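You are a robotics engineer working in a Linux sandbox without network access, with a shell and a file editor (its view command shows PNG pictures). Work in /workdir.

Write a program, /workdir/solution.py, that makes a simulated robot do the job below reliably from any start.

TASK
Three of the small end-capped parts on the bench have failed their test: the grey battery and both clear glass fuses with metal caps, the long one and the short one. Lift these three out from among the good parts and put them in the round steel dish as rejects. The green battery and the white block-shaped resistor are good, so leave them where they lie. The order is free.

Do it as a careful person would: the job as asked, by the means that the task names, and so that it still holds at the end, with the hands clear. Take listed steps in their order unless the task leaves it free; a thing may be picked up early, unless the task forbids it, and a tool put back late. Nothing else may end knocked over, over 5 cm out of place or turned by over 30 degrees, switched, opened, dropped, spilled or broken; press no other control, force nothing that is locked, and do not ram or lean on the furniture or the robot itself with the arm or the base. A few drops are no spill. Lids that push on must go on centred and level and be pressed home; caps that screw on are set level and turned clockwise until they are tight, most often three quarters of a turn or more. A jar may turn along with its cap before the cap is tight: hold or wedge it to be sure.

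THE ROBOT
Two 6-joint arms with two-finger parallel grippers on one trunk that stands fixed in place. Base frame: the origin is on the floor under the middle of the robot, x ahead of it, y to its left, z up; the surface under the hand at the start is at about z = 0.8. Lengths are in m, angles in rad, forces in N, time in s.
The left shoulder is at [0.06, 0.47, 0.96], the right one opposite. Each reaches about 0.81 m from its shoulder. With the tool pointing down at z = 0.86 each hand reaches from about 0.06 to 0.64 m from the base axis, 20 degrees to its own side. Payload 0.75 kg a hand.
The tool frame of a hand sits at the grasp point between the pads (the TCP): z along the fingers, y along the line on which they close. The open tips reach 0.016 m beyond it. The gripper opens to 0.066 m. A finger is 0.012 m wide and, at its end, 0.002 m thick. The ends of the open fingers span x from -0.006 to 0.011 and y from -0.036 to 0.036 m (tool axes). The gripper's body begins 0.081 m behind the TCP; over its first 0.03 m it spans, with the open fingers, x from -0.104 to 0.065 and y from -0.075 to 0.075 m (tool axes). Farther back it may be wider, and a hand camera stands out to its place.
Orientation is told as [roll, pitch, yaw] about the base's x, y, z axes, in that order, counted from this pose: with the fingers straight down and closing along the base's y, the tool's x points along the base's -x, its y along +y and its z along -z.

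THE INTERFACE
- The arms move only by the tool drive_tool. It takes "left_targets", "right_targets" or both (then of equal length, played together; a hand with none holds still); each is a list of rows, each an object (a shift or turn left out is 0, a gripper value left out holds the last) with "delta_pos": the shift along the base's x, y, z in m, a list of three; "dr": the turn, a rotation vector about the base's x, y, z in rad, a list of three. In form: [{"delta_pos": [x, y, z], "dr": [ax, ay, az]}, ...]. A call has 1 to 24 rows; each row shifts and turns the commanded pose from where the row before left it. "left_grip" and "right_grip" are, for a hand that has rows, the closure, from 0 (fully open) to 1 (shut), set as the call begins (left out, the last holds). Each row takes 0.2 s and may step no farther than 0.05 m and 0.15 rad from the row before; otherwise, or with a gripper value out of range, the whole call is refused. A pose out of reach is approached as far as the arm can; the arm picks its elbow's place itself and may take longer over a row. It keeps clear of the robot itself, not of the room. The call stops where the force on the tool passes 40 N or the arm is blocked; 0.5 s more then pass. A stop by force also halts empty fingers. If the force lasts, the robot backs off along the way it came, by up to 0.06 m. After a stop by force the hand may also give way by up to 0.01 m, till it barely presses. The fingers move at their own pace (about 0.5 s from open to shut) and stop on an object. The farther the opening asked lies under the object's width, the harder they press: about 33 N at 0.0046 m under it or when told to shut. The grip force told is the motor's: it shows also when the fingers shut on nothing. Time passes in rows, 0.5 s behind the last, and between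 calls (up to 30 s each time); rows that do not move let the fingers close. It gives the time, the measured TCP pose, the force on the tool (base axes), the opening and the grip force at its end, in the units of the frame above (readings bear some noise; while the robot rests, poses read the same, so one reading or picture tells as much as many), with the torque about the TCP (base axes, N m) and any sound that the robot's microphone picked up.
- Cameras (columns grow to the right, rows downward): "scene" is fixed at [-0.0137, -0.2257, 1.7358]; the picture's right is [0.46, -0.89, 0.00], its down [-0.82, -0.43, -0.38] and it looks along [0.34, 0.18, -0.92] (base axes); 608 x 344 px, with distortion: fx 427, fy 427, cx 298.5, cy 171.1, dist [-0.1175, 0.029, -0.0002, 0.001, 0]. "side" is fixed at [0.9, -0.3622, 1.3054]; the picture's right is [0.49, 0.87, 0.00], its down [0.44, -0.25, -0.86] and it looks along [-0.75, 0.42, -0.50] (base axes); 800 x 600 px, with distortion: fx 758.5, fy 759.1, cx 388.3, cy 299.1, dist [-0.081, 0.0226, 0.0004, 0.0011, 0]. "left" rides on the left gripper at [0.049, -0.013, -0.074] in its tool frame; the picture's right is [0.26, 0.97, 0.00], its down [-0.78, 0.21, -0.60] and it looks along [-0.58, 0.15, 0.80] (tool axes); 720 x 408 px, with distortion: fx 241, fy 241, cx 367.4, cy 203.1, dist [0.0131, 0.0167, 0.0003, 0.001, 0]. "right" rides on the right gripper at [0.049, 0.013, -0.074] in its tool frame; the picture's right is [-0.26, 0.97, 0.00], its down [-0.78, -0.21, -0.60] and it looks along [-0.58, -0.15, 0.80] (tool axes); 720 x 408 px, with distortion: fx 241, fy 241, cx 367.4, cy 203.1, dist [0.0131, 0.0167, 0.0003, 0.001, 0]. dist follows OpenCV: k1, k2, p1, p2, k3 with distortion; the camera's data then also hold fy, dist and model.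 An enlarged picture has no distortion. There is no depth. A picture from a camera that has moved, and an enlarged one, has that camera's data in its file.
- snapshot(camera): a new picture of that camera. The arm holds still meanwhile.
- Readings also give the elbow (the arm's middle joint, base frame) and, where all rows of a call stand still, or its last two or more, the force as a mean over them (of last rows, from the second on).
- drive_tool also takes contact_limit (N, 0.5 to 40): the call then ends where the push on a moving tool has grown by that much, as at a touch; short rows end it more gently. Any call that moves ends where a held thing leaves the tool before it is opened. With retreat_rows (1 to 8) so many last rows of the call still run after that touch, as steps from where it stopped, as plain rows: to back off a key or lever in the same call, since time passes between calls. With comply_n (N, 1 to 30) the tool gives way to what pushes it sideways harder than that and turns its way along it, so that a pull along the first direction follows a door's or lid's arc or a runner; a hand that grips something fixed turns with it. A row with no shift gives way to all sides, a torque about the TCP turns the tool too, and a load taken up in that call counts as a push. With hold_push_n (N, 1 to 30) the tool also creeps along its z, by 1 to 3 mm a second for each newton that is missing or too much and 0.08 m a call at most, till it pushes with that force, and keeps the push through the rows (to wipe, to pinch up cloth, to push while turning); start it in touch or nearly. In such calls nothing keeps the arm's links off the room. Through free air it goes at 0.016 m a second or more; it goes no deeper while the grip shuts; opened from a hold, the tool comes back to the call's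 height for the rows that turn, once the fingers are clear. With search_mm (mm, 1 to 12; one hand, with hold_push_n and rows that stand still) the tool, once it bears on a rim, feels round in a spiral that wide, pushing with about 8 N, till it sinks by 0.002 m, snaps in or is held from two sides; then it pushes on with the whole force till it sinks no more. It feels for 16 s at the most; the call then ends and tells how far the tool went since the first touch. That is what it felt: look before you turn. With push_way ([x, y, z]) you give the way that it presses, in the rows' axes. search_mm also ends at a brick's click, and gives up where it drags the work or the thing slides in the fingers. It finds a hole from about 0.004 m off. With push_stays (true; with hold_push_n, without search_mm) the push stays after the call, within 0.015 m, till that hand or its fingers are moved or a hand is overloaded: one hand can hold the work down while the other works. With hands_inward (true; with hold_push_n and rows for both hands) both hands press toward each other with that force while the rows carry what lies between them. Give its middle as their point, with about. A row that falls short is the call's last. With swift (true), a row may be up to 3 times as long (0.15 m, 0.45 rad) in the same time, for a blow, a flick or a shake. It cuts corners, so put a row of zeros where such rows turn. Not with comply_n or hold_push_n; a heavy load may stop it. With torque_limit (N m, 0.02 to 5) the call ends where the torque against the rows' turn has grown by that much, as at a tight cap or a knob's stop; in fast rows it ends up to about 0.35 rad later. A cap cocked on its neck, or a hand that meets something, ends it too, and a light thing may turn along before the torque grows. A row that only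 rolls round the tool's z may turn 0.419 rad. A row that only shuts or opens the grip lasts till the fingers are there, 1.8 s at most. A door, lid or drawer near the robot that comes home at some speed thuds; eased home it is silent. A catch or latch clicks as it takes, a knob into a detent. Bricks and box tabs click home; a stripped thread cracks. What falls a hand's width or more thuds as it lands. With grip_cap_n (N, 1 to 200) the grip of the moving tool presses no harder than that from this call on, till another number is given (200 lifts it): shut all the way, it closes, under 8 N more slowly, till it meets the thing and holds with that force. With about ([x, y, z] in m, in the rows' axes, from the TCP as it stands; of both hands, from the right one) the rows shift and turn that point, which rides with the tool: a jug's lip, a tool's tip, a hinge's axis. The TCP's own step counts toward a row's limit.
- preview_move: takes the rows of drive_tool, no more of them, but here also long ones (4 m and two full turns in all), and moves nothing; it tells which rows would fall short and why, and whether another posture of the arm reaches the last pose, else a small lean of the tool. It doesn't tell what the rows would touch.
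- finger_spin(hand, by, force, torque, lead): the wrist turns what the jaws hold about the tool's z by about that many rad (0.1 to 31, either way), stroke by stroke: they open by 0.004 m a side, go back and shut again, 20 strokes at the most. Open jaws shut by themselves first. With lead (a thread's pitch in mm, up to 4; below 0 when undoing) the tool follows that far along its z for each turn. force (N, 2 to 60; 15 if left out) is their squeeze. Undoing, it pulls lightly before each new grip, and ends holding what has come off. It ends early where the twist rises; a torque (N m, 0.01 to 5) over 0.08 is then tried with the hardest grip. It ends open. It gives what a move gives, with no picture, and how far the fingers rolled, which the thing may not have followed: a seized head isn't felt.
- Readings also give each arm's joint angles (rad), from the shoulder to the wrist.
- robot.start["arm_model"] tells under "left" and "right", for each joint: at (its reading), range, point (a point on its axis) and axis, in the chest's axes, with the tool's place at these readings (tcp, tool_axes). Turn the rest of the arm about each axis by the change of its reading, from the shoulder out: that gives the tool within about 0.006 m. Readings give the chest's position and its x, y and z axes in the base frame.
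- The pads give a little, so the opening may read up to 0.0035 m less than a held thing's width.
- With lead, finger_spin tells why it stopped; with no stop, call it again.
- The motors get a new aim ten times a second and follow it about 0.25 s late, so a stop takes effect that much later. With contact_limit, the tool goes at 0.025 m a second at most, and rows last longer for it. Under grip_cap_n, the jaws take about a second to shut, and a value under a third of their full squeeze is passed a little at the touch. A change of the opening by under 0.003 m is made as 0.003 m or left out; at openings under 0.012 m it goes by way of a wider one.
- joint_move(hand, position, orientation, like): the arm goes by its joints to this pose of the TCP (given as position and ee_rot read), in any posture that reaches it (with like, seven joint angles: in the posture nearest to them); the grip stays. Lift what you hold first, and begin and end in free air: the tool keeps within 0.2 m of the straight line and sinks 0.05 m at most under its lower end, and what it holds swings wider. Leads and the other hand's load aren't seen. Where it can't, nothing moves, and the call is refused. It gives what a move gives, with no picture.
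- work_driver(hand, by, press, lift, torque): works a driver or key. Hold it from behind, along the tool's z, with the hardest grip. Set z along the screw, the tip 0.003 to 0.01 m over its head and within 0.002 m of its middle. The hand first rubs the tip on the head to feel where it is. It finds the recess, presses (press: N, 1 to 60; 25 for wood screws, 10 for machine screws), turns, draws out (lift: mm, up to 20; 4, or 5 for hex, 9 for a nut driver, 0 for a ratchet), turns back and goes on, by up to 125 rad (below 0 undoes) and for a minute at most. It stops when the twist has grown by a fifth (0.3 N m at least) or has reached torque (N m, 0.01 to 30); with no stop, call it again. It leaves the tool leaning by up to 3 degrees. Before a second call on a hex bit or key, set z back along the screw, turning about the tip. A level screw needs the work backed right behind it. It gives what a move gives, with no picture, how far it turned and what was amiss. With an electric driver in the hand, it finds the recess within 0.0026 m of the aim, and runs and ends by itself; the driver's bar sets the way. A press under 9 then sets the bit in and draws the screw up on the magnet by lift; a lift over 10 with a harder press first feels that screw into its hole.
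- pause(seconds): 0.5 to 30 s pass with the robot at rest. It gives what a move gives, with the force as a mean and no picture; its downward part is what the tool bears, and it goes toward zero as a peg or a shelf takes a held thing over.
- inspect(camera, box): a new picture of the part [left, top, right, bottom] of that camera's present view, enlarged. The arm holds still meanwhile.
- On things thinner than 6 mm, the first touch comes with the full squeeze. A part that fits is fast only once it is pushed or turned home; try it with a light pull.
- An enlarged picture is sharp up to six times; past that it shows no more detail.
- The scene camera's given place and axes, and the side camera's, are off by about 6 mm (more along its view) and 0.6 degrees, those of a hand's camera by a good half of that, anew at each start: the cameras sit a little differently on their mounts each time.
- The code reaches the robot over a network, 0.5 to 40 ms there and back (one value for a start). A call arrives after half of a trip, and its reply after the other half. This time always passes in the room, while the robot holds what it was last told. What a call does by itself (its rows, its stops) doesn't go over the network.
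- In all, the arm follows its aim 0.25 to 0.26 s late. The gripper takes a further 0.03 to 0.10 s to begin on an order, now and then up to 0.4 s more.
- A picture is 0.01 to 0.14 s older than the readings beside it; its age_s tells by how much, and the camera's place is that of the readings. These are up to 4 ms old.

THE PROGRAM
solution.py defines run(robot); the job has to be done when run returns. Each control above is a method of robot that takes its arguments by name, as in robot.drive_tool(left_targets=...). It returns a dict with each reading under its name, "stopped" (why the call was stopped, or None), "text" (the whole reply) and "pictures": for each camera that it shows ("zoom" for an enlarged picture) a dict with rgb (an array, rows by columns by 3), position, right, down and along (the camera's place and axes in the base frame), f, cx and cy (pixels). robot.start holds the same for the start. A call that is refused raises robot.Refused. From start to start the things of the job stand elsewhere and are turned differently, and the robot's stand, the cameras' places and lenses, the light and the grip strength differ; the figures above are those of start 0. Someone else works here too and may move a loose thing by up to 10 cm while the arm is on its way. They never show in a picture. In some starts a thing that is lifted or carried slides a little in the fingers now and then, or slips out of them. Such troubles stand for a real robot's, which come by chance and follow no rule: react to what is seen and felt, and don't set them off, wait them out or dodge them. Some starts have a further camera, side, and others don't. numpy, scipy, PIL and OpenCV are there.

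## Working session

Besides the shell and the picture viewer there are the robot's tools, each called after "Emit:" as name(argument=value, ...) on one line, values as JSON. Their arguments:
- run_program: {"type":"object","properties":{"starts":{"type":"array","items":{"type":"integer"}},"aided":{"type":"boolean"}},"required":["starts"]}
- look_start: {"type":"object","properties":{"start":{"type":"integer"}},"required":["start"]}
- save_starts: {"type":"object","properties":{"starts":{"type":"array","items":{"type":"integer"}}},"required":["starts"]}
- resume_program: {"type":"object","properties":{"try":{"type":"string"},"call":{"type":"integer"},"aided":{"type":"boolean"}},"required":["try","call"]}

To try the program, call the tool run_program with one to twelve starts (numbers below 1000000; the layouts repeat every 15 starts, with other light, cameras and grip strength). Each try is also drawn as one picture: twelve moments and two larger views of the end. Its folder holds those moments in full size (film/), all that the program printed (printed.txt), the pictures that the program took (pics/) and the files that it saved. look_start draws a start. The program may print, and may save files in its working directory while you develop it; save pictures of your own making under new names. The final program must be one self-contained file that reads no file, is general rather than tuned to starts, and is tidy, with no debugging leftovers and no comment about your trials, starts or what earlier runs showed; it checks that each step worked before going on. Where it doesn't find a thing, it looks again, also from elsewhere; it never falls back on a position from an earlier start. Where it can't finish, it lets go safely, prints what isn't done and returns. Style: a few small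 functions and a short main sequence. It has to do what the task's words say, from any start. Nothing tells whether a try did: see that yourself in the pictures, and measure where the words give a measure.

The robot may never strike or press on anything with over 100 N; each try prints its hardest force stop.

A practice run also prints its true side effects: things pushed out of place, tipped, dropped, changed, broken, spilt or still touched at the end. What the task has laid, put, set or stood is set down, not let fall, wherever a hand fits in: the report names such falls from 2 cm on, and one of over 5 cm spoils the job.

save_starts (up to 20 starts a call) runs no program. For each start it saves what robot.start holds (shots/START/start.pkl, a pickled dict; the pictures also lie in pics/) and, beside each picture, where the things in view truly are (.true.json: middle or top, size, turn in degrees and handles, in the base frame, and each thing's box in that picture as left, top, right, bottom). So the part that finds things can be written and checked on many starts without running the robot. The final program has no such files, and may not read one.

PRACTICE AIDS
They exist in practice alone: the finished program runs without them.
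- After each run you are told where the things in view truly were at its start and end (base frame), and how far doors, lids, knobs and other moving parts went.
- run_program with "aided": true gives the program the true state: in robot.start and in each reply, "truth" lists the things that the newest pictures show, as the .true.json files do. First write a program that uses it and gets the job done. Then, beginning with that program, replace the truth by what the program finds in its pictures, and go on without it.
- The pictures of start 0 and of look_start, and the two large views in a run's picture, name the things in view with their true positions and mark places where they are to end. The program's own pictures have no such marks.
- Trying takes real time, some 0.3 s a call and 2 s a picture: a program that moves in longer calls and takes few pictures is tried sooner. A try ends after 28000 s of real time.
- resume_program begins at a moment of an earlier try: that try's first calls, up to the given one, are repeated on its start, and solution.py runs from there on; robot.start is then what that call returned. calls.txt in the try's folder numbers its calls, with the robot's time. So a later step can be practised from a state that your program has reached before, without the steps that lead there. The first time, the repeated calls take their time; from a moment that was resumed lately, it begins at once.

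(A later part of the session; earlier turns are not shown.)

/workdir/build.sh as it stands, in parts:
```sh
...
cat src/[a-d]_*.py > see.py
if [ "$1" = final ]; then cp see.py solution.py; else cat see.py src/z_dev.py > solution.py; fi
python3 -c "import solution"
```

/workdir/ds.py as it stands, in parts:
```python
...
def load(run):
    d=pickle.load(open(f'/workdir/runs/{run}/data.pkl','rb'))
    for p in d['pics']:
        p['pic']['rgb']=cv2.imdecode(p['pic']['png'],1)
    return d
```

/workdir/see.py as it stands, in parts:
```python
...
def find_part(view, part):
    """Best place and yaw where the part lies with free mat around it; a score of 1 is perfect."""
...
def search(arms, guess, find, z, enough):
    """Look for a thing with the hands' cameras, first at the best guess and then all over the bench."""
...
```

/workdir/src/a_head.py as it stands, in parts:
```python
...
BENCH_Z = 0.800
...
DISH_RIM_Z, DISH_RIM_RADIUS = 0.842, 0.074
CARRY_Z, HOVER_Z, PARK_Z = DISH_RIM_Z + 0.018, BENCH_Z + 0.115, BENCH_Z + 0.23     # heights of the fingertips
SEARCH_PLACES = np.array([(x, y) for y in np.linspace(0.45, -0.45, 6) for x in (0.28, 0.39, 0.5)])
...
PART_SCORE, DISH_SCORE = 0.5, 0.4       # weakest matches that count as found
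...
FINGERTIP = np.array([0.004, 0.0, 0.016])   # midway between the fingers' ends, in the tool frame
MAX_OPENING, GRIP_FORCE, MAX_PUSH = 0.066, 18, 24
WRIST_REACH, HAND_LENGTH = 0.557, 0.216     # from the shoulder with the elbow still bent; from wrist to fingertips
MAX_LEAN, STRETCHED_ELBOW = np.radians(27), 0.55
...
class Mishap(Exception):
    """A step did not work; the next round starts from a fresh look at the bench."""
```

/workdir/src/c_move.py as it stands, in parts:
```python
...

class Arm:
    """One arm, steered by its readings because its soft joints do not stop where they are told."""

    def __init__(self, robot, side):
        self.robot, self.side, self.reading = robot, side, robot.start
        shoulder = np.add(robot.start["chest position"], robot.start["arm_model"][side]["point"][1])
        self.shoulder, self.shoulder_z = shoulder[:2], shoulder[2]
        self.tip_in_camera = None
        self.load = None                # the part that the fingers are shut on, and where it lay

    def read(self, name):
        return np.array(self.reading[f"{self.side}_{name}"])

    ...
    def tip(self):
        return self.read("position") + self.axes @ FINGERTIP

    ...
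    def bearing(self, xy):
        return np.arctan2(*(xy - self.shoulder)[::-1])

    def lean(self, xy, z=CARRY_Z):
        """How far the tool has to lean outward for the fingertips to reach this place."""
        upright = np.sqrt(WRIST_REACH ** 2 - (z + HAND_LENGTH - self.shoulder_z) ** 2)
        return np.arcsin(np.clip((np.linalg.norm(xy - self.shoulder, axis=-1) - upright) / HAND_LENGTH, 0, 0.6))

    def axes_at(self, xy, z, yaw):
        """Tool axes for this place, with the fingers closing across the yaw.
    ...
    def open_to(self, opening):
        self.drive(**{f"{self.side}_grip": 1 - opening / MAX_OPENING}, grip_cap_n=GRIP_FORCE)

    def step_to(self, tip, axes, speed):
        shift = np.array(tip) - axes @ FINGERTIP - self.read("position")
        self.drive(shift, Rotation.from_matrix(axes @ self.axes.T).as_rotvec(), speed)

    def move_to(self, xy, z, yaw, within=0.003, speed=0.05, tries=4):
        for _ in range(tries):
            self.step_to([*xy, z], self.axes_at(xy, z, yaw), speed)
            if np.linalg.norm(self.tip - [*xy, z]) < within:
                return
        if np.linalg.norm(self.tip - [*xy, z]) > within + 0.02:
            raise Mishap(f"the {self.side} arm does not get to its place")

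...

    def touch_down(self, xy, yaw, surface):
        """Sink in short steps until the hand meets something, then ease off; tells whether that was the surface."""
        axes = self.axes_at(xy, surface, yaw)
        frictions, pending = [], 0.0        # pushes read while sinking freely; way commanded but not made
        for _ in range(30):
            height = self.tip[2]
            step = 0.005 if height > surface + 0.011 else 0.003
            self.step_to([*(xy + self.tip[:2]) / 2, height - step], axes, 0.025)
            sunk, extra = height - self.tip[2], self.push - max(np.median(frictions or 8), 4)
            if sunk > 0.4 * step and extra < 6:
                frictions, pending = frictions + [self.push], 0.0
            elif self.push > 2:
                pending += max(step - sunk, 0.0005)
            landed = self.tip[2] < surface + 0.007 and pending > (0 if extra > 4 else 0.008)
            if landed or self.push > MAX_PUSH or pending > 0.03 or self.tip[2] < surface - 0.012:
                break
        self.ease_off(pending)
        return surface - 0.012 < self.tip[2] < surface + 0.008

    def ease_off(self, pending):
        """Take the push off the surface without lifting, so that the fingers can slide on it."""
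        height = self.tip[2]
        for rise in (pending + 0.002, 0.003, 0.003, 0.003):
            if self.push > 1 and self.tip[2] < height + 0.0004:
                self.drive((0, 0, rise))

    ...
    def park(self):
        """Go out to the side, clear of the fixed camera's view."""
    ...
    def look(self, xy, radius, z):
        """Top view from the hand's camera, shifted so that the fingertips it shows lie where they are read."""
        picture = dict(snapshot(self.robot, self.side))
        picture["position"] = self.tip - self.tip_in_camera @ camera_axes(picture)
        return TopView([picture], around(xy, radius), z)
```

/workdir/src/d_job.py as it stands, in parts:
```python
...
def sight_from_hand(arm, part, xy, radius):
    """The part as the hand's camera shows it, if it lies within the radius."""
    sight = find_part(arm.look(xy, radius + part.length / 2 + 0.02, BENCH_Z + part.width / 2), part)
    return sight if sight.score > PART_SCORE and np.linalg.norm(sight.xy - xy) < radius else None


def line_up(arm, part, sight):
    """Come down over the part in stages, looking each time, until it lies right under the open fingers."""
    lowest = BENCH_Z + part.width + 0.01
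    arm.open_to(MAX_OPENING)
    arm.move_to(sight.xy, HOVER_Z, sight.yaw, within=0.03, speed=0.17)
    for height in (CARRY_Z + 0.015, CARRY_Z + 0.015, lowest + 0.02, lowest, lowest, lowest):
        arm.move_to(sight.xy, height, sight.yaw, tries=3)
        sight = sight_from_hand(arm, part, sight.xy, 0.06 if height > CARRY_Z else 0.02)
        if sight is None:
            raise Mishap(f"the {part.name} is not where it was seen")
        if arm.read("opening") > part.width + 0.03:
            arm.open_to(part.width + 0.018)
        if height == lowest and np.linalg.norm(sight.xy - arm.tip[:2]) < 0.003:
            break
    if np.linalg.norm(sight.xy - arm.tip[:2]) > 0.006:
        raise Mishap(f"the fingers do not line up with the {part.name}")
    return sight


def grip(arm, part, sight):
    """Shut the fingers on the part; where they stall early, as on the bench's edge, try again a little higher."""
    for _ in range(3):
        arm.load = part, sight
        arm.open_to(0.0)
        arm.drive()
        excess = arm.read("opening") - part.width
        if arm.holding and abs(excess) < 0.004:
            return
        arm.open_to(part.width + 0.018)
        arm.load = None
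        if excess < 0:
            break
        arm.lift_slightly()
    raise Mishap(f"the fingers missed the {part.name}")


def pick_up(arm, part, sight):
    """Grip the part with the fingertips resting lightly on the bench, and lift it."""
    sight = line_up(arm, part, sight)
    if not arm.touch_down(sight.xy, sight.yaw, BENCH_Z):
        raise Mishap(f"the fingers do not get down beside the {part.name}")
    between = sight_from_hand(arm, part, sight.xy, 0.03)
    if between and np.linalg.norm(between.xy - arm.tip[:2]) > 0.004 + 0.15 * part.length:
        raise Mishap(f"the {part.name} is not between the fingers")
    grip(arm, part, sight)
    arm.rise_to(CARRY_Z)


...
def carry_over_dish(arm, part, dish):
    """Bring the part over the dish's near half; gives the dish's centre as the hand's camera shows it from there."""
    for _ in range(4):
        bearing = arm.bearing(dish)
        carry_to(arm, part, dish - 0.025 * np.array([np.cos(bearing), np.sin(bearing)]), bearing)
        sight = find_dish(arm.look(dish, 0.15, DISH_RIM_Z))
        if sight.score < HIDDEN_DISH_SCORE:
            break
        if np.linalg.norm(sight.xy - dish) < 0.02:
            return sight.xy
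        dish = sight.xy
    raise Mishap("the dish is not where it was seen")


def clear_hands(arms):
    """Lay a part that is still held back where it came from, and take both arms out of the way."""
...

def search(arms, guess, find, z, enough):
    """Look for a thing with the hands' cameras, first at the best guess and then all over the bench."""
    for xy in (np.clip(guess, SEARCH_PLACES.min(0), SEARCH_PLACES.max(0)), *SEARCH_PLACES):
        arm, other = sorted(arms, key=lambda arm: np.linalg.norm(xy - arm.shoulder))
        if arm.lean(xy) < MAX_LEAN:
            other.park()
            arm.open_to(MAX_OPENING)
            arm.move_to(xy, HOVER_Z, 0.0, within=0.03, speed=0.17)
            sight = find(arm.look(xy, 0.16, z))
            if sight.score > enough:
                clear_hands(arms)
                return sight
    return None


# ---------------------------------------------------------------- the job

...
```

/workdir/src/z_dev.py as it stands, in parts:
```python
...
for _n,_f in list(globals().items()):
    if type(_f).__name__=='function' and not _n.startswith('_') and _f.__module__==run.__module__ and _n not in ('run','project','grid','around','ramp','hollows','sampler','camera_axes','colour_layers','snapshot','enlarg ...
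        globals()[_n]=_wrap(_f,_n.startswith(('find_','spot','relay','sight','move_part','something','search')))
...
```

```bash
cd /workdir && cat src/b_see.py
```

```text
# ---------------------------------------------------------------- pictures

def camera_axes(picture):
    return np.array([picture["right"], picture["down"], picture["along"]])


def project(picture, points):
    """Pixel positions of points given in the base frame."""
    local = np.float32(points - np.float32(picture["position"])) @ np.float32(camera_axes(picture).T)
    depth = np.maximum(local[..., 2], 1e-3)
    x, y = local[..., 0] / depth, local[..., 1] / depth
    k1, k2 = picture.get("dist", (0, 0))[:2]
    r2 = np.minimum(x * x + y * y, 4.0)
    gain = 1 + r2 * (k1 + r2 * k2)
    return np.stack([picture["cx"] + picture["f"] * gain * x,
                     picture["cy"] + picture.get("fy", picture["f"]) * gain * y], -1).astype(np.float32)


def grid(area, step, z):
    """Points at height z over an area given by two corners; rows run along x, columns along y."""
    xs, ys = (np.arange(low, high, step) for low, high in zip(*area))
    return np.stack(np.broadcast_arrays(xs[:, None], ys[None], z), -1).astype(np.float32)


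def around(xy, radius):
    return np.array([xy - radius, xy + radius])


def snapshot(robot, camera):
    return robot.snapshot(camera=camera)["pictures"][camera]


def enlarged(robot, camera, box):
    return robot.inspect(camera=camera, box=[int(edge) for edge in box])["pictures"]["zoom"]


def close_ups(robot, camera, area, tiles):
    """Enlarged pictures of those of the view's tiles by tiles pieces that show some of the area."""
    whole = snapshot(robot, camera)
    size = np.array(whole["rgb"].shape[1::-1])
    uv = project(whole, grid(area, 0.02, BENCH_Z)).reshape(-1, 2)
    pictures = []
    for tile in np.ndindex(tiles, tiles):
        low = np.maximum(size * tile / tiles - 4, 0)
        high = np.minimum(size * np.add(tile, 1) / tiles + 4, size)
        if ((uv > low) & (uv < high)).all(1).any():
            pictures.append(enlarged(robot, camera, [*low, *high]))
    return pictures


def ramp(values, zero, one):
    return np.clip((values - zero) / (one - zero), 0, 1).astype(np.float32)


def disc(width):
    return cv2.getStructuringElement(cv2.MORPH_ELLIPSE, (int(width / CELL) | 1,) * 2)


def hollows(values, width):
    """Depth of all hollows narrower than the width."""
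    return cv2.morphologyEx(values, cv2.MORPH_BLACKHAT, disc(width))


def colour_layers(picture):
    """Per pixel: blueness, brightness against the picture's mat, tint towards green or red, and raw brightness."""
    logs = np.log(cv2.GaussianBlur(picture["rgb"].astype(np.float32), (0, 0), 0.8) + 8)
    red, green, blue = logs.transpose(2, 0, 1)
    blueness, tint = blue - red, green - (red + blue) / 2
    muted = (green > np.log(55)) & (abs(tint) < 0.08) & (blueness < 0.6)
    level = np.log(120)
    if muted.mean() > 0.02:
        level = np.median(green[muted & (blueness >= np.percentile(blueness[muted], 70) - 0.04)])
    return np.dstack([blueness, green - level, tint, green]).astype(np.float32)


class TopView:
    """Pictures laid out on a level plane, with each cell judged by its colour."""

    def __init__(self, pictures, area, z):
        points = grid(area, CELL, z)
        self.xy = points[..., :2]
        layers = np.zeros((*points.shape[:2], 4), np.float32)
        inset = np.zeros(points.shape[:2], np.float32)
        for picture in pictures:
            uv = np.vstack([project(picture, band) for band in np.array_split(points, 10)])
            margin = np.minimum(uv, np.float32(picture["rgb"].shape[1::-1]) - 1 - uv).min(-1)
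            take = margin > inset
            layers[take] = cv2.remap(colour_layers(picture), uv, None, cv2.INTER_LINEAR)[take]
            inset[take] = margin[take]
        self.blueness, self.light, tint, self.raw = cv2.split(layers)
        self.lit = (inset > 0) * ramp(self.light, -0.7, -0.45)       # 0 on the robot's black fingers
        self.plain = ramp(abs(tint), 0.18, 0.1)                      # neither green nor red
        muted = self.blueness[(self.lit * self.plain > 0.9) & (self.blueness < 0.6)]
        level = np.percentile(muted, 80) if muted.size else 0.2
        self.mat = ((inset > 0) * self.plain * ramp(abs(self.blueness - level), 0.16, 0.1)
                    * ramp(self.light, -0.95, -0.7) * ramp(self.light, 0.65, 0.45))
        self.blueness += (level - self.blueness) * (1 - self.lit)    # the colour of dark cells tells nothing

    def best(self, scores):
        """Cell of the highest score."""
        return np.unravel_index(cv2.GaussianBlur(scores.astype(np.float32), (0, 0), 1.0).argmax(), scores.shape)


def sampler(layer, blur):
    """Function giving, for all cells at once, the layer's values at some offsets turned by a yaw."""
    pad, (rows, columns) = int(0.09 / CELL), layer.shape
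    padded = np.pad(cv2.GaussianBlur(layer.astype(np.float32), (0, 0), blur / CELL), pad)

    def sample(offsets, yaw=0.0):
        turn = np.array([[np.cos(yaw), np.sin(yaw)], [-np.sin(yaw), np.cos(yaw)]])
        corners = pad + np.rint(np.array(offsets) @ turn / CELL).astype(int)
        return [padded[i:i + rows, j:j + columns] for i, j in corners]
    return sample


def least(layers):
    return reduce(np.minimum, layers)


def most(layers):
    return reduce(np.maximum, layers)


def mean(layers):
    return sum(layers) / len(layers)


# ---------------------------------------------------------------- finding things

def battery_fit(view, part):
    """Cells that may belong to the battery, and a function telling how well a whole one fits at a yaw.

    It is a grey patch on the blue mat; the resistor, of much the same size, is white and has leads.
    """
    end, side = part.length / 2, part.width / 2
    contrast = hollows(view.blueness, part.width + 0.012) + 0.1 * hollows(-view.light, 0.005)
    grey = ramp(contrast, 0.035, 0.1) * view.lit * view.plain
    greys, bright = sampler(grey, 0.0013), sampler(hollows(-np.maximum(view.light, -0.2), 0.026), 0.002)
    no_wire = sampler(ramp(cv2.dilate(hollows(-view.light, 0.004), disc(0.012)), 0.12, 0.05) * view.lit, 0.001)
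    body = [(x, y) for x in np.linspace(0.003 - end, end - 0.003, 4) for y in (0.003 - side, side - 0.003)]
    leads = [(sign * (end + 0.014), 0) for sign in (-1, 1)]

    def fit(yaw):
        values = greys(body, yaw)
        resistor = 1 - most(no_wire(leads, yaw)) + ramp(mean(bright(body, yaw)), 0.55, 0.85)
        return 0.7 * least(values) + 0.3 * mean(values) - resistor
    return grey, fit


def fuse_fit(view, part):
    """The same for a fuse: two bright caps with clear glass between them and nothing beyond them."""
    end = part.length / 2
    metal = hollows(view.blueness, part.width + 0.012) + 0.25 * hollows(-view.light, 0.011)
    metal *= ramp(view.light, -0.5, -0.2) * view.plain
    metals = sampler(metal, 0.001)
    caps = [(sign * (end - part.cap / 2), 0) for sign in (-1, 1)]
    glass = [(share * (end - part.cap - 0.003), 0) for share in (-1, 0, 1)]
    beyond = [(x + np.sign(x) * 0.007 * np.cos(angle), 0.007 * np.sin(angle))
              for x, _ in caps for angle in np.radians(np.arange(-120, 121, 30))]

    def fit(yaw):
        weaker = least(metals(caps, yaw)) + 1e-3
        return (ramp(weaker, 0.05, 0.45) * ramp(most(metals(glass, yaw)) / weaker, 1.25, 0.75)
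                * ramp(most(metals(beyond, yaw)) / weaker, 1.0, 0.3))
    return ramp(metal, 0.08, 0.32), fit


def find_part(view, part):
    """Best place and yaw where the part lies with free mat around it; a score of 1 is perfect."""
    end, side = part.length / 2, part.width / 2
    likeness, fit = (fuse_fit if part.cap else battery_fit)(view, part)
    alike, mat = sampler(likeness, 0.0013), sampler(view.mat, 0.0013)
    gap = 0.003 + 0.15 * part.width
    ring = [(x, sign * (side + gap)) for x in (0.003 - end, 0, end - 0.003) for sign in (-1, 1)]
    ring += [(sign * (end + gap), y) for y in (-side / 2, side / 2) for sign in (-1, 1)]
    scores, yaws = np.full_like(view.mat, -9), np.zeros_like(view.mat)
    for yaw in np.radians(np.arange(0, 180, 6)):
        score = fit(yaw) - mean(alike(ring, yaw)) - ramp(mean(mat(ring, yaw)), 0.85, 0.15)
        yaws[score > scores] = yaw
        scores = np.maximum(scores, score)
    cell = view.best(scores)
    return Sight(view.xy[cell].astype(float), float(yaws[cell]), scores[cell])


def find_dish(view):
    """Circle with steel just inside it and mat just outside; the score is the share of the rim seen."""
    blueness, seen = sampler(view.blueness, 0.0015), sampler(view.lit * view.plain, 0.0015)
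    mat = sampler(view.mat, 0.0015)
    edge = [(DISH_RIM_RADIUS + 0.005, 0), (DISH_RIM_RADIUS - 0.005, 0)]
    angles = np.linspace(0, 2 * np.pi, 60, endpoint=False)
    scores = np.zeros(view.mat.shape, np.float32)
    for angle in angles:
        outer, inner = blueness(edge, angle)
        rim = ramp(outer - inner, 0.03, 0.15) * least(seen(edge, angle))
        scores += (rim - 0.5 * mat([(DISH_FLOOR_RADIUS, 0)], angle)[0]) / len(angles)
    cell = view.best(scores)
    return Sight(view.xy[cell].astype(float), 0.0, scores[cell])


def find_fingertips(picture, tip, axes, opening):
    """Where a hand's picture shows the point midway between its fingertips, near the read one."""
    light = colour_layers(picture)[..., 1]
    places = grid(around(np.zeros(2), 0.009), 0.0003, 0.0)

    def brightness(x, y):
        uv = project(picture, tip + (places + (x, y, 0)) @ axes.T)
        return np.minimum(cv2.remap(light, uv, None, cv2.INTER_LINEAR), -0.2)

    scores = 0
    for side in (-1, 1):
        face = side * opening / 2
        for x in (-0.004, 0, 0.004):
            scores += brightness(x, face - side * 0.0006) - brightness(x, face + side * 0.0006)
        for y in (0.0006, 0.0014):
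            scores += brightness(0.0056, face + side * y) - brightness(0.0044, face + side * y)
    return tip + axes @ places[np.unravel_index(scores.argmax(), scores.shape)]


def whole_bench(pictures):
    return TopView(pictures, BENCH_AREA, BENCH_Z + 0.005)


def dish_floor(pictures, dish):
    return TopView(pictures, around(dish, DISH_FLOOR_RADIUS + 0.008), DISH_FLOOR_Z + 0.004)


def detail(values):
    """Cells with fine structure, which the dish's smooth floor lacks."""
    fine = abs(values - cv2.GaussianBlur(values, (0, 0), 0.002 / CELL))
    return cv2.GaussianBlur(fine, (0, 0), 0.0015 / CELL) > 0.035


def something_new_in_dish(before, after):
    old, new = (dish_floor(scene.pictures, after.dish) for scene in (before, after))
    inside = np.linalg.norm(new.xy - after.dish, axis=-1) < DISH_FLOOR_RADIUS + 0.008
    return (detail(new.raw - old.raw) & inside).sum() * CELL ** 2 > 3e-5


def clearance(free):
    """Distance of each cell from the nearest one that is not free."""
    return cv2.distanceTransform(np.pad(free, 1).astype(np.uint8), cv2.DIST_L2, 5)[1:-1, 1:-1] * CELL
```

```bash
cd /workdir && ls runs | tail -40; ls runs/018_start135 2>/dev/null | head; cat runs/018_start135/printed.txt | head -30; sed -n 100,135p runs/018_start135/calls.txt | cut -c1-200
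```

```text
010_start120
010_start121
010_start122
010_start123
010_start124
010_start125
010_start126
010_start127
010_start128
010_start129
010_start130
010_start131
011_start123
015_start123
015_start511
015_start533
015_start584
016_start123
016_start513
016_start528
016_start543
016_start558
016_start573
017_start123
018_start132
018_start133
018_start134
018_start135
018_start136
018_start137
018_start138
018_start139
018_start140
018_start141
018_start142
018_start143
019_start133
019_start141
020_start141
021_start133
calls.txt
film
film.png
pics
printed.txt
solution.py
Looking again: the long fuse is not where it was seen.
Looking again: the long fuse is not where it was seen.
Looking again: the long fuse is not where it was seen.
Looking again: the long fuse is not where it was seen.
Looking again: the long fuse is not where it was seen.
Looking again: the long fuse is not where it was seen.
Looking again: the long fuse is not where it was seen.
Looking again: the long fuse is not where it was seen.
Looking again: the long fuse is not where it was seen.
Looking again: the long fuse is not where it was seen.
Looking again: the long fuse is not where it was seen.
Looking again: the long fuse is not where it was seen.
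Looking again: the long fuse is not where it was seen.
Looking again: the long fuse is not where it was seen.
Looking again: the long fuse is not where it was seen.
Looking again: the long fuse is not where it was seen.
Not done: not seen to arrive in the dish: long fuse.
100 82.7 s inspect
101 82.8 s inspect
102 82.8 s inspect
103 82.8 s inspect
104 82.8 s inspect
105 82.8 s inspect
106 82.8 s inspect
107 82.8 s inspect
108 82.8 s inspect
109 82.8 s inspect
110 87.7 s drive_tool
111 91.2 s drive_tool
112 92.7 s drive_tool
113 93.5 s drive_tool
114 94.2 s drive_tool
115 94.2 s snapshot
116 95.2 s drive_tool
117 95.9 s drive_tool
118 99.0 s drive_tool
119 99.0 s snapshot
120 99.0 s inspect
121 99.0 s inspect
122 99.1 s inspect
123 99.1 s inspect
124 99.1 s inspect
125 99.1 s inspect
126 99.1 s inspect
127 99.1 s inspect
128 99.1 s inspect
129 99.1 s inspect
130 99.2 s inspect
131 99.2 s inspect
132 103.2 s drive_tool
133 106.7 s drive_tool
134 108.0 s drive_tool
135 108.7 s drive_tool
```

```bash
cd /workdir && ls runs/018_start135/pics | sed -n 1,400p | grep -v json | tr '\n' ' ' | cut -c1-3000; cat solution.py | tail -60
```

```text
000_left.png 000_right.png 000_scene.png 000_side.png 006_left.png 010_right.png 011_scene.png 012_zoom.png 013_zoom.png 014_zoom.png 015_zoom.png 016_zoom.png 017_zoom.png 018_zoom.png 019_zoom.png 020_zoom.png 021_zoom.png 022_zoom.png 023_zoom.png 030_right.png 035_right.png 038_right.png 040_right.png 052_right.png 060_right.png 079_scene.png 080_zoom.png 081_zoom.png 082_zoom.png 083_zoom.png 084_zoom.png 085_zoom.png 086_zoom.png 087_zoom.png 088_zoom.png 089_zoom.png 090_zoom.png 091_zoom.png 097_right.png 102_right.png 105_right.png 110_scene.png 111_zoom.png 112_zoom.png 113_zoom.png 114_zoom.png 115_zoom.png 116_zoom.png 117_zoom.png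 118_zoom.png 119_zoom.png 120_zoom.png 121_zoom.png 122_zoom.png 129_right.png 134_scene.png 135_zoom.png 136_zoom.png 137_zoom.png 138_zoom.png 139_zoom.png 140_zoom.png 141_zoom.png 142_zoom.png 143_zoom.png 144_zoom.png 145_zoom.png 146_zoom.png 153_right.png 158_scene.png 159_zoom.png 160_zoom.png 161_zoom.png 162_zoom.png 163_zoom.png 164_zoom.png 165_zoom.png 166_zoom.png 167_zoom.png 168_zoom.png 169_zoom.png 170_zoom.png 175_right.png 178_right.png 183_right.png 186_right.png 197_right.png 206_right.png 224_scene.png 225_zoom.png 226_zoom.png 227_zoom.png 228_zoom.png 229_zoom.png 230_zoom.png 231_zoom.png 232_zoom.png 233_zoom.png 234_zoom.png 235_zoom.png 236_zoom.png 242_right.png 246_scene.png 247_zoom.png 248_zoom.png 249_zoom.png 250_zoom.png 251_zoom.png 252_zoom.png 253_zoom.png 254_zoom.png 255_zoom.png 256_zoom.png 257_zoom.png 258_zoom.png 264_right.png 268_scene.png 269_zoom.png 270_zoom.png 271_zoom.png 272_zoom.png 273_zoom.png 274_zoom.png 275_zoom.png 276_zoom.png 277_zoom.png 278_zoom.png 279_zoom.png 280_zoom.png 285_right.png 290_scene.png 291_zoom.png 292_zoom.png 293_zoom.png 294_zoom.png 295_zoom.png 296_zoom.png 297_zoom.png 298_zoom.png 299_zoom.png 300_zoom.png 301_zoom.png 302_zoom.png 307_right.png 312_scene.png 313_zoom.png 314_zoom.png 315_zoom.png 316_zoom.png 317_zoom.png 318_zoom.png 319_zoom.png 320_zoom.png 321_zoom.png 322_zoom.png 323_zoom.png 324_zoom.png 329_right.png 334_scene.png 335_zoom.png 336_zoom.png 337_zoom.png 338_zoom.png 339_zoom.png 340_zoom.png 341_zoom.png 342_zoom.png 343_zoom.png 344_zoom.png 345_zoom.png 346_zoom.png 351_right.png 356_scene.png 357_zoom.png 358_zoom.png 359_zoom.png 360_zoom.png 361_zoom.png 362_zoom.png 363_zoom.png 364_zoom.png 365_zoom.png 366_zoom.png 367_zoom.png 368_zoom.png 373_right.png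 378_scene.png 379_zoom.png 380_zoom.png 381_zoom.png 382_zoom.png 383_zoom.png 384_zoom.png 385_zoom.png 386_zoom.png 387_zoom.png 388_zoom.png 389_zoom.png 390_zoom.png 395_right.png 

def next_reject(arms, scene, order, placed):
    """The first reject that lies on the bench, and where; those that are missing are searched for."""
    bench = whole_bench(scene.pictures)
    sights = {part: find_part(bench, part) for part in order}
    for part, sight in sights.items():
        if sight.score > PART_SCORE:
            return part, sight
    for part in (part for part in order if part not in placed):
        sight = search(arms, sights[part].xy, lambda view: find_part(view, part), BENCH_Z + part.width / 2, PART_SCORE)
        if sight:
            return part, sight
    return None, None


def move_part(arms, scene, part, sight):
    """Take the part to the dish, or into the reach of the hand that can."""
    picker, placer = choose_arms(arms, sight, scene.dish)
    if picker is placer:
        offset = spot_in_dish(picker, part, scene)
        pick_up(picker, part, sight)
        xy = carry_over_dish(picker, part, scene.dish) + offset
        set_down(picker, part, xy, picker.bearing(xy), DISH_FLOOR_Z)
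    else:
        xy = relay_spot(scene, picker, placer)
        pick_up(picker, part, sight)
        set_down(picker, part, xy, 0.0, BENCH_Z)


def run(robot):
    arms = [Arm(robot, side) for side in ("left", "right")]
    placed, moves = set(), dict.fromkeys(REJECTS, 0)
    scene = part = None
    for round_ in range(MAX_ROUNDS + 1):
        try:
            before, scene = scene, survey(robot, arms)
            if scene is None:
                break
            if part and something_new_in_dish(before, scene):
                placed.add(part)
            part, sight = next_reject(arms, scene, sorted(REJECTS, key=lambda part: moves[part] // 3), placed)
            placed.discard(part)
            if part is None or round_ == MAX_ROUNDS:
                break
            moves[part] += 1
            move_part(arms, scene, part, sight)
        except (Mishap, robot.Refused) as trouble:
            print(f"Looking again: {trouble}.")
    try:
        clear_hands(arms)
    except (Mishap, robot.Refused) as trouble:
        print(f"The hands are not clear: {trouble}.")
    missing = [part.name for part in REJECTS if part not in placed]
    print(f"Not done: not seen to arrive in the dish: {', '.join(missing)}." if missing
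          else "The grey battery and both fuses lie in the dish.")


def run(robot):
    import re
    print(" | ".join(l for l in robot.start["text"].split("\n") if re.match("right_|stop|time", l)))
```

```bash
cd /workdir && cp final_v2.py solution.py && P=runs/018_start135/pics && python3 mont.py v/m.png 2 720 $P/097_right.png $P/102_right.png $P/105_right.png $P/129_right.png $P/242_right.png $P/224_scene.png; cat mont.py
```

```text
import sys,cv2,numpy as np
def mont(files,out,cols=2,w=720,h=408):
    ims=[]
    for f in files:
        im=cv2.imread(f) if isinstance(f,str) else f
        s=min(w/im.shape[1],h/im.shape[0]); im=cv2.resize(im,None,fx=s,fy=s,interpolation=cv2.INTER_AREA if s<1 else cv2.INTER_CUBIC)
        c=np.zeros((h,w,3),np.uint8); c[:im.shape[0],:im.shape[1]]=im[:h,:w]
        if isinstance(f,str): cv2.putText(c,'/'.join(f.split('/')[-3:]).replace('pics/',''),(4,14),0,0.45,(0,255,255),1)
        ims.append(c)
    while len(ims)%cols: ims.append(np.zeros((h,w,3),np.uint8))
    cv2.imwrite(out,np.vstack([np.hstack(ims[i:i+cols]) for i in range(0,len(ims),cols)]))
if __name__=='__main__':
    mont(sys.argv[4:],sys.argv[1],int(sys.argv[2]),int(sys.argv[3]),int(int(sys.argv[3])*408/720))
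```

View /workdir/v/m.png

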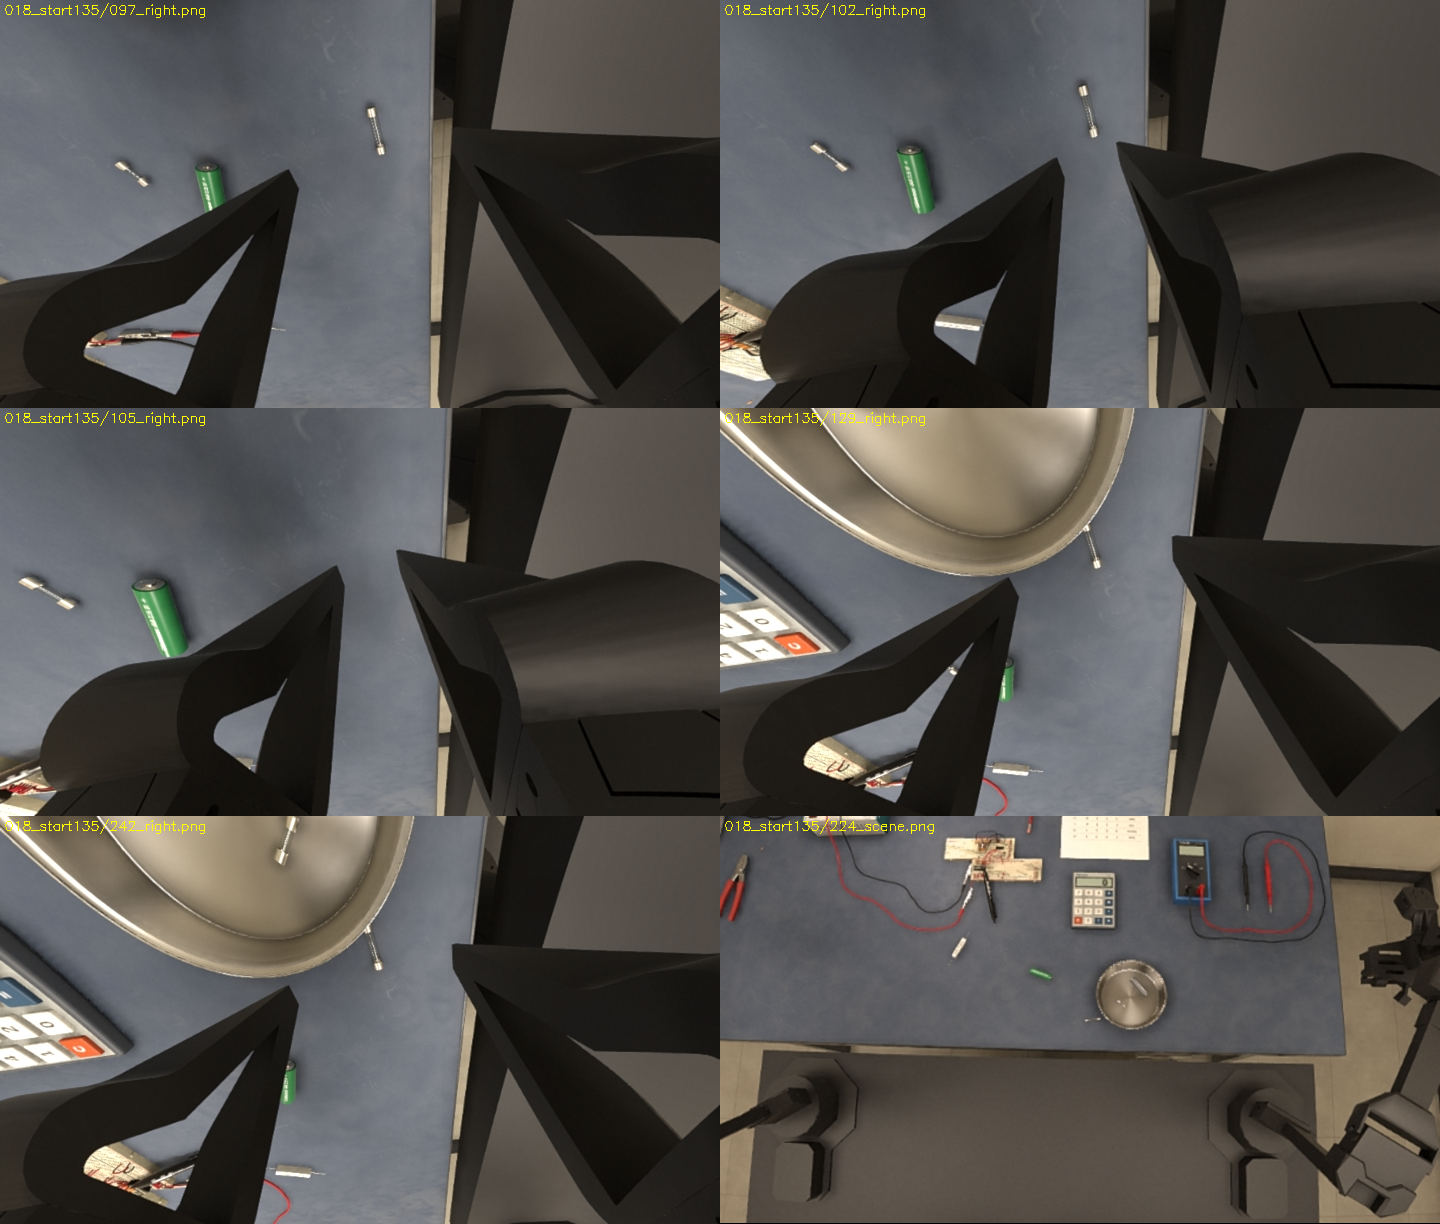

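```bash
cd /workdir && cat truth.py | head -40; python3 - <<'E'
import json,glob,numpy as np
rng=np.random.default_rng(0)
tot=[]
for s in range(15):
    T={}
    for f in glob.glob(f'shots/{s}/**/*.true.json',recursive=True):
        d=json.load(open(f)); d=d if isinstance(d,list) else d.get('things',d)
        for t in d: T[t['name']]=t
    if s==0: print(list(T)); print(T[[k for k in T if 'dish' in k][0]])
    dish=np.array([T[k]['centre'] for k in T if 'dish' in k][0][:2])
    out=[]
    for k in T:
        if any(w in k for w in ['cell','fuse','resistor']):
            p=np.array(T[k]['centre'][:2]); out.append('%s %.3f'%(k,np.linalg.norm(p-dish)))
    print(s,dish,out)
E
```

```text
import json,glob,pickle
def truth(s):
    T={}
    for f in glob.glob(f'/workdir/shots/{s}/pics/*.true.json'):
        for t in json.load(open(f))['things']:
            T.setdefault(t['name'],t)
    return T
def start(s): return pickle.load(open(f'/workdir/shots/{s}/start.pkl','rb'))
['grey penlight cell', 'steel parts dish', 'long glass fuse', 'short glass fuse', 'green penlight cell', 'cement power resistor', 'pen click button', 'ballpoint pen', 'red lead alligator clip', 'calculator clear key', 'calculator one key', 'red lead clip jaw', 'calculator zero key', 'supply wire', 'calculator four key', 'large unused loop jumper']
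{'name': 'steel parts dish', 'centre': [0.317, -0.208, 0.821], 'size': [0.15, 0.146, 0.042], 'yaw': 155.0, 'tilt': 0, 'foot_top_z': [0.8, 0.842], 'box': [-45, -33, 116, 57]}
0 [ 0.317 -0.208] ['grey penlight cell 0.213', 'long glass fuse 0.187', 'short glass fuse 0.200', 'green penlight cell 0.203', 'cement power resistor 0.401']
1 [0.431 0.056] ['grey penlight cell 0.331', 'long glass fuse 0.239', 'short glass fuse 0.218', 'green penlight cell 0.181', 'cement power resistor 0.367']
2 [ 0.353 -0.029] ['grey penlight cell 0.326', 'long glass fuse 0.422', 'short glass fuse 0.157', 'green penlight cell 0.288', 'cement power resistor 0.453']
3 [ 0.35  -0.339] ['grey penlight cell 0.311', 'long glass fuse 0.112', 'short glass fuse 0.156', 'green penlight cell 0.215', 'cement power resistor 0.369']
4 [ 0.342 -0.093] ['grey penlight cell 0.375', 'long glass fuse 0.310', 'short glass fuse 0.224', 'green penlight cell 0.229', 'cement power resistor 0.419']
5 [ 0.407 -0.217] ['grey penlight cell 0.344', 'long glass fuse 0.186', 'short glass fuse 0.131', 'green penlight cell 0.179', 'cement power resistor 0.280']
6 [ 0.394 -0.11 ] ['grey penlight cell 0.434', 'long glass fuse 0.239', 'short glass fuse 0.123', 'green penlight cell 0.394', 'cement power resistor 0.549']
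7 [ 0.323 -0.299] ['grey penlight cell 0.279', 'long glass fuse 0.239', 'short glass fuse 0.202', 'green penlight cell 0.378', 'cement power resistor 0.446']
8 [ 0.328 -0.35 ] ['grey penlight cell 0.320', 'long glass fuse 0.119', 'short glass fuse 0.155', 'green penlight cell 0.349', 'cement power resistor 0.310']
9 [ 0.423 -0.308] ['grey penlight cell 0.287', 'long glass fuse 0.213', 'short glass fuse 0.122', 'green penlight cell 0.317', 'cement power resistor 0.315']
10 [ 0.275 -0.255] ['grey penlight cell 0.247', 'long glass fuse 0.250', 'short glass fuse 0.214', 'green penlight cell 0.337', 'cement power resistor 0.448']
11 [ 0.395 -0.077] ['grey penlight cell 0.266', 'long glass fuse 0.260', 'short glass fuse 0.180', 'green penlight cell 0.158', 'cement power resistor 0.381']
12 [ 0.333 -0.088] ['grey penlight cell 0.284', 'long glass fuse 0.221', 'short glass fuse 0.167', 'green penlight cell 0.228', 'cement power resistor 0.552']
13 [ 0.399 -0.086] ['grey penlight cell 0.312', 'long glass fuse 0.247', 'short glass fuse 0.226', 'green penlight cell 0.470', 'cement power resistor 0.436']
14 [ 0.337 -0.053] ['grey penlight cell 0.453', 'long glass fuse 0.222', 'short glass fuse 0.253', 'green penlight cell 0.303', 'cement power resistor 0.377']
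```

```bash
cd /workdir && cat > t29.py <<'E'
import glob,re,numpy as np
# jumps of things in the TRUTH lines of the dev logs that were not made by the robot
for f in sorted(glob.glob('runs/*/log.txt')):
    pos={}; last=''
    for l in open(f):
        m=re.search(r'TRUTH (.*?) \[(.*?)\] (\S+) (\S+)',l)
        if not m:
            if ' #' in l: last=l
            continue
        n=m[1]; p=np.array(eval('['+m[2]+']')); yaw=float(m[3])
        if n in pos:
            q,y0=pos[n]; d=np.linalg.norm(p[:2]-q[:2])
            if d>0.03 and abs(p[2]-q[2])<0.002 and (p[2]<0.81 or 'dish' in n):
                o={k:np.linalg.norm(v[0][:2]-p[:2]) for k,v in pos.items() if k!=n}
                dd=[v for k,v in o.items() if 'dish' in k]
                oo=min([(v,k) for k,v in o.items() if 'dish' not in k],default=(9,''))
                print(f.split('/')[1],n,'moved %.3f'%d,q[:2],'->',p[:2],'yaw',y0,yaw,'dish %.3f'%(dd[0] if dd else 0),'near %.3f %s'%oo, last.split()[2] if last else '')
        pos[n]=(p,yaw)
E
python3 t29.py | cut -c1-190
```

```text
005_start1 long glass fuse moved 0.086 [0.355 0.283] -> [0.327 0.202] yaw -118.0 -108.0 dish 0.179 near 0.117 short glass fuse line_up/open_to
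005_start2 short glass fuse moved 0.078 [0.364 0.128] -> [0.407 0.063] yaw -148.0 -148.0 dish 0.107 near 0.085 grey penlight cell line_up/open_to
005_start4 steel parts dish moved 0.050 [ 0.342 -0.093] -> [ 0.357 -0.045] yaw -66.0 -49.0 dish 0.000 near 0.021 short glass fuse carry_over_dish/carry_to
005_start7 grey penlight cell moved 0.060 [ 0.337 -0.02 ] -> [0.317 0.037] yaw -1.0 -21.0 dish 0.336 near 0.114 long glass fuse line_up/open_to
006_start10 grey penlight cell moved 0.048 [ 0.325 -0.013] -> [ 0.29  -0.046] yaw 22.0 22.0 dish 0.210 near 0.064 long glass fuse pick_up/line_up
006_start10 grey penlight cell moved 0.046 [ 0.29  -0.046] -> [ 0.259 -0.08 ] yaw 22.0 22.0 dish 0.176 near 0.075 long glass fuse pick_up/line_up
006_start12 grey penlight cell moved 0.055 [0.329 0.196] -> [0.371 0.231] yaw -150.0 -149.0 dish 0.321 near 0.094 green penlight cell pick_up/line_up
006_start14 grey penlight cell moved 0.065 [0.3   0.398] -> [0.242 0.428] yaw 27.0 8.0 dish 0.490 near 0.117 cement power resistor pick_up/line_up
006_start19 grey penlight cell moved 0.045 [0.447 0.267] -> [0.402 0.261] yaw 168.0 168.0 dish 0.359 near 0.055 long glass fuse pick_up/line_up
006_start19 grey penlight cell moved 0.053 [0.402 0.261] -> [0.353 0.241] yaw 168.0 169.0 dish 0.334 near 0.030 long glass fuse pick_up/line_up
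007_start20 grey penlight cell moved 0.066 [0.366 0.125] -> [0.358 0.059] yaw 28.0 38.0 dish 0.280 near 0.095 long glass fuse pick_up/line_up
008_start27 grey penlight cell moved 0.090 [0.321 0.202] -> [0.407 0.176] yaw -149.0 -147.0 dish 0.274 near 0.060 green penlight cell pick_up/line_up
008_start29 grey penlight cell moved 0.050 [0.3   0.398] -> [0.304 0.348] yaw 27.0 31.0 dish 0.402 near 0.077 cement power resistor pick_up/line_up
009_start30 short glass fuse moved 0.087 [ 0.418 -0.033] -> [ 0.5   -0.003] yaw 109.0 109.0 dish 0.275 near 0.133 green penlight cell pick_up/line_up
009_start34 grey penlight cell moved 0.056 [0.423 0.274] -> [0.37  0.292] yaw 168.0 168.0 dish 0.386 near 0.039 cement power resistor pick_up/line_up
015_start511 long glass fuse moved 0.075 [0.355 0.283] -> [0.387 0.215] yaw -118.0 -118.0 dish 0.165 near 0.067 short glass fuse pick_up/line_up
015_start584 long glass fuse moved 0.090 [0.36  0.168] -> [0.276 0.199] yaw -16.0 -16.0 dish 0.259 near 0.093 green penlight cell pick_up/line_up
016_start123 grey penlight cell moved 0.035 [ 0.279 -0.055] -> [ 0.302 -0.081] yaw 73.0 63.0 dish 0.262 near 0.125 short glass fuse pick_up/line_up
016_start528 grey penlight cell moved 0.054 [ 0.262 -0.041] -> [ 0.282 -0.091] yaw 72.0 101.0 dish 0.257 near 0.130 short glass fuse line_up/open_to
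```

```bash
cd /workdir && python3 - <<'E'
import re
p='src/d_job.py'; s=open(p).read()
old=s[s.index('def line_up('):s.index('def grip(')]
new='''def come_in_under_rim(arm, part, sight, dish):
    """The dish's rim can hide a part beside it: look along the rim from farther out, and sink past the rim there."""
    angle = heading(sight.xy - dish)
    aside = sight.xy + 0.03 * direction(angle)
    arm.move_to(aside, HOVER_Z, angle + np.pi / 2, within=0.03, speed=0.17)
    arm.move_to(aside, CARRY_Z + 0.015, angle + np.pi / 2)
    sight = sight_from_hand(arm, part, sight.xy, 0.04)
    if sight is None:
        raise Mishap(f"the {part.name} is not beside the dish")
    arm.open_to(part.width + 0.024)
    aside = sight.xy + 0.02 * direction(angle)
    for xy, height in (aside, CARRY_Z), (aside, DISH_RIM_Z - 0.012), (sight.xy, DISH_RIM_Z - 0.012):
        arm.move_to(xy, height, sight.yaw, tries=3)
    return sight


def line_up(arm, part, sight, dish):
    """Come down over the part in stages, looking each time, until it lies right under the open fingers."""
    lowest = BENCH_Z + part.width + 0.01
    heights = (lowest,) * 3
    beside_dish = np.linalg.norm(sight.xy - dish) < DISH_RIM_RADIUS + part.length / 2 + 0.03
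    arm.open_to(MAX_OPENING)
    if beside_dish:
        sight = come_in_under_rim(arm, part, sight, dish)
    else:
        arm.move_to(sight.xy, HOVER_Z, sight.yaw, within=0.03, speed=0.17)
        heights = (CARRY_Z + 0.015, CARRY_Z + 0.015, lowest + 0.02, *heights)
    for height in heights:
        arm.move_to(sight.xy, height, sight.yaw, tries=3)
        seen = sight_from_hand(arm, part, sight.xy, 0.06 if height > CARRY_Z else 0.02)
        if not (seen or beside_dish):
            raise Mishap(f"the {part.name} is not where it was seen")
        sight = seen or sight
        if arm.read("opening") > part.width + 0.03:
            arm.open_to(part.width + 0.018)
        if height == lowest and np.linalg.norm(sight.xy - arm.tip[:2]) < 0.003:
            break
    if np.linalg.norm(sight.xy - arm.tip[:2]) > 0.006:
        raise Mishap(f"the fingers do not line up with the {part.name}")
    return sight


'''
s=s.replace(old,new)
s=s.replace('def pick_up(arm, part, sight):','def pick_up(arm, part, sight, dish):').replace('sight = line_up(arm, part, sight)','sight = line_up(arm, part, sight, dish)')
s=s.replace('pick_up(picker, part, sight)','pick_up(picker, part, sight, scene.dish)')
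s=s.replace('dish - 0.025 * np.array([np.cos(bearing), np.sin(bearing)]), bearing)','dish - 0.025 * direction(bearing), bearing)')
old=s[s.index('def search('):s.index('# ---------------------------------------------------------------- the job')]
new='''def search(arms, guess, find, z, enough, dish=None):
    """Look for a thing with the hands' cameras: at the best guess, along the dish's rim, then all over the bench."""
    round_dish = [] if dish is None else [(dish + 0.125 * direction(angle), angle + np.pi / 2)
                                          for angle in np.radians(np.arange(-180, 180, 45))]
    guess = np.clip(guess, SEARCH_PLACES.min(0), SEARCH_PLACES.max(0))
    for xy, yaw in (guess, 0.0), *round_dish, *((xy, 0.0) for xy in SEARCH_PLACES):
        arm, other = sorted(arms, key=lambda arm: np.linalg.norm(xy - arm.shoulder))
        if arm.lean(xy) < MAX_LEAN:
            other.park()
            arm.open_to(MAX_OPENING)
            arm.move_to(xy, HOVER_Z, yaw, within=0.03, speed=0.17)
            sight = find(arm.look(xy, 0.16, z))
            if sight.score > enough:
                clear_hands(arms)
                return sight
    return None


'''
s=s.replace(old,new)
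s=s.replace('''        sight = search(arms, sights[part].xy, lambda view: find_part(view, part), BENCH_Z + part.width / 2, PART_SCORE)
''','''        sight = search(arms, sights[part].xy, lambda view: find_part(view, part), BENCH_Z + part.width / 2,
                       PART_SCORE, scene.dish)
''')
open(p,'w').write(s)

p='src/c_move.py'; s=open(p).read()
s=s.replace('''class Arm:
''','''def heading(way):
    return np.arctan2(way[1], way[0])


def direction(angle):
    return np.array([np.cos(angle), np.sin(angle)])


class Arm:
''',1)
s=s.replace('return np.arctan2(*(xy - self.shoulder)[::-1])','return heading(xy - self.shoulder)')
old=s[s.index('    def touch_down('):s.index('    def ease_off(')]
new='''    def touch_down(self, xy, yaw, surface):
        """Sink in short steps until the hand meets something, then ease off; tells whether that was the surface."""
        axes = self.axes_at(xy, surface, yaw)
        surface += abs(axes[2, 1]) * self.read("opening") / 2       # leaning, one finger lands before the other
        frictions, pending = [], 0.0        # pushes read while sinking freely; way commanded but not made
        for _ in range(30):
            height = self.tip[2]
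            step = 0.005 if height > surface + 0.011 else 0.003
            aim = self.tip[:2] if pending else (xy + self.tip[:2]) / 2
            self.step_to([*aim, height - step], axes, 0.025)
            sunk, extra = height - self.tip[2], self.push - max(np.median(frictions or 8), 4)
            if sunk > 0.4 * step and extra < 6:
                frictions, pending = frictions + [self.push], 0.0
            elif self.push > 2:
                pending += max(step - sunk, 0.0005)
            landed = self.tip[2] < surface + 0.007 and pending > (0 if extra > 4 else 0.008)
            strained = self.push > MAX_PUSH or np.linalg.norm(self.read("wrist_force")) > MAX_FORCE
            if landed or strained or pending > 0.03 or self.tip[2] < surface - 0.012:
                break
        self.ease_off(pending)
        return surface - 0.012 < self.tip[2] < surface + 0.008

'''
s=s.replace(old,new)
open(p,'w').write(s)
p='src/a_head.py'; s=open(p).read()
s=s.replace('MAX_OPENING, GRIP_FORCE, MAX_PUSH = 0.066, 18, 24','MAX_OPENING, GRIP_FORCE, MAX_PUSH, MAX_FORCE = 0.066, 18, 24, 31')
open(p,'w').write(s)
p='src/z_dev.py'; s=open(p).read()
s=s.replace("'whole_bench','most','mean')","'whole_bench','most','mean','heading','direction')")
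open(p,'w').write(s)
E
cat runs/021_start133/printed.txt | cut -c1-400; cat runs/019_start133/printed.txt | cut -c1-400; cat t28.py; cat rep.py
```

```text
time_s: 94.2 | right_position: [0.2741, 0.0769, 0.825] | right_ee_rot: [-0.145, -0.073, 2.301] | right_wrist_force: [-11.7, -29.7, 18.4] | right_ft_torque: [-0.14, 0.02, -0.04] | right_opening: 0.0328 | right_gripper_force: 4.1 | right_joint angles: [1.197, 0.871, 0.0, 0.991, -0.002, 1.119, -1.098] | right_elbow: [0.1581, -0.221, 1.1078]
The grey battery and both fuses lie in the dish.
import re,glob,sys,numpy as np
# hardest touch-down sequences
seqs=[]
for p in sys.argv[2:]:
  for f in glob.glob(f'runs/{p}/log.txt'):
    cur=[]
    for l in open(f):
        m=re.search(r'#(\d+) (\S+) (.) d (\[.*?\]) (\[.*?\]) (\[.*?\]) F (\[.*?\])',l)
        if not m: continue
        if 'touch_down' in m[2] or 'grip' in m[2] or m[2]=='pick_up/open_to': cur.append((m[1],m[2],eval(m[4]),eval(m[5]),eval(m[7])))
        elif cur: seqs.append((max(np.linalg.norm(c[4]) for c in cur),f.split('/')[1],cur)); cur=[]
seqs.sort(key=lambda s:-s[0]); print(len(seqs),np.percentile([s[0] for s in seqs],[50,90,97,100]).round())
for F,f,cur in seqs[:int(sys.argv[1])]:
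    print(f,round(F))
    for c in cur: print('  ',c[0],c[1][-14:],*c[2:])
# short report of runs from their logs
import sys,glob,re,numpy as np
for pat in sys.argv[1:]:
  for f in sorted(glob.glob(f'runs/{pat}/log.txt')):
    L=open(f).read().split('\n'); print('==',f.split('/')[1],'t',L[-2][:6])
    F=[]; 
    for l in L:
        m=re.search(r"F \[(.*?)\]",l)
        if m: F.append((np.linalg.norm(eval(m.group(1))),l.split()[1],l.split()[2]))
    print('   maxF',['%.0f %s %s'%x for x in sorted(F)[-2:]])
    print('   dish',' '.join(re.search(r'score (\S+)',l).group(1)+('h' if 'carry_over' in l else '') for l in L if 'find_dish' in l and '*' in l))
    for l in L:
        if 'MISHAP' in l or ('TRUTH' in l and not l.startswith('   0.0') and any(w in l for w in('dish','green','cement'))) or 'sound' in l or 'search' in l and '*' in l or 'touch_down False' in l: print('  ',re.sub(' +',' ',l)[:150])
```

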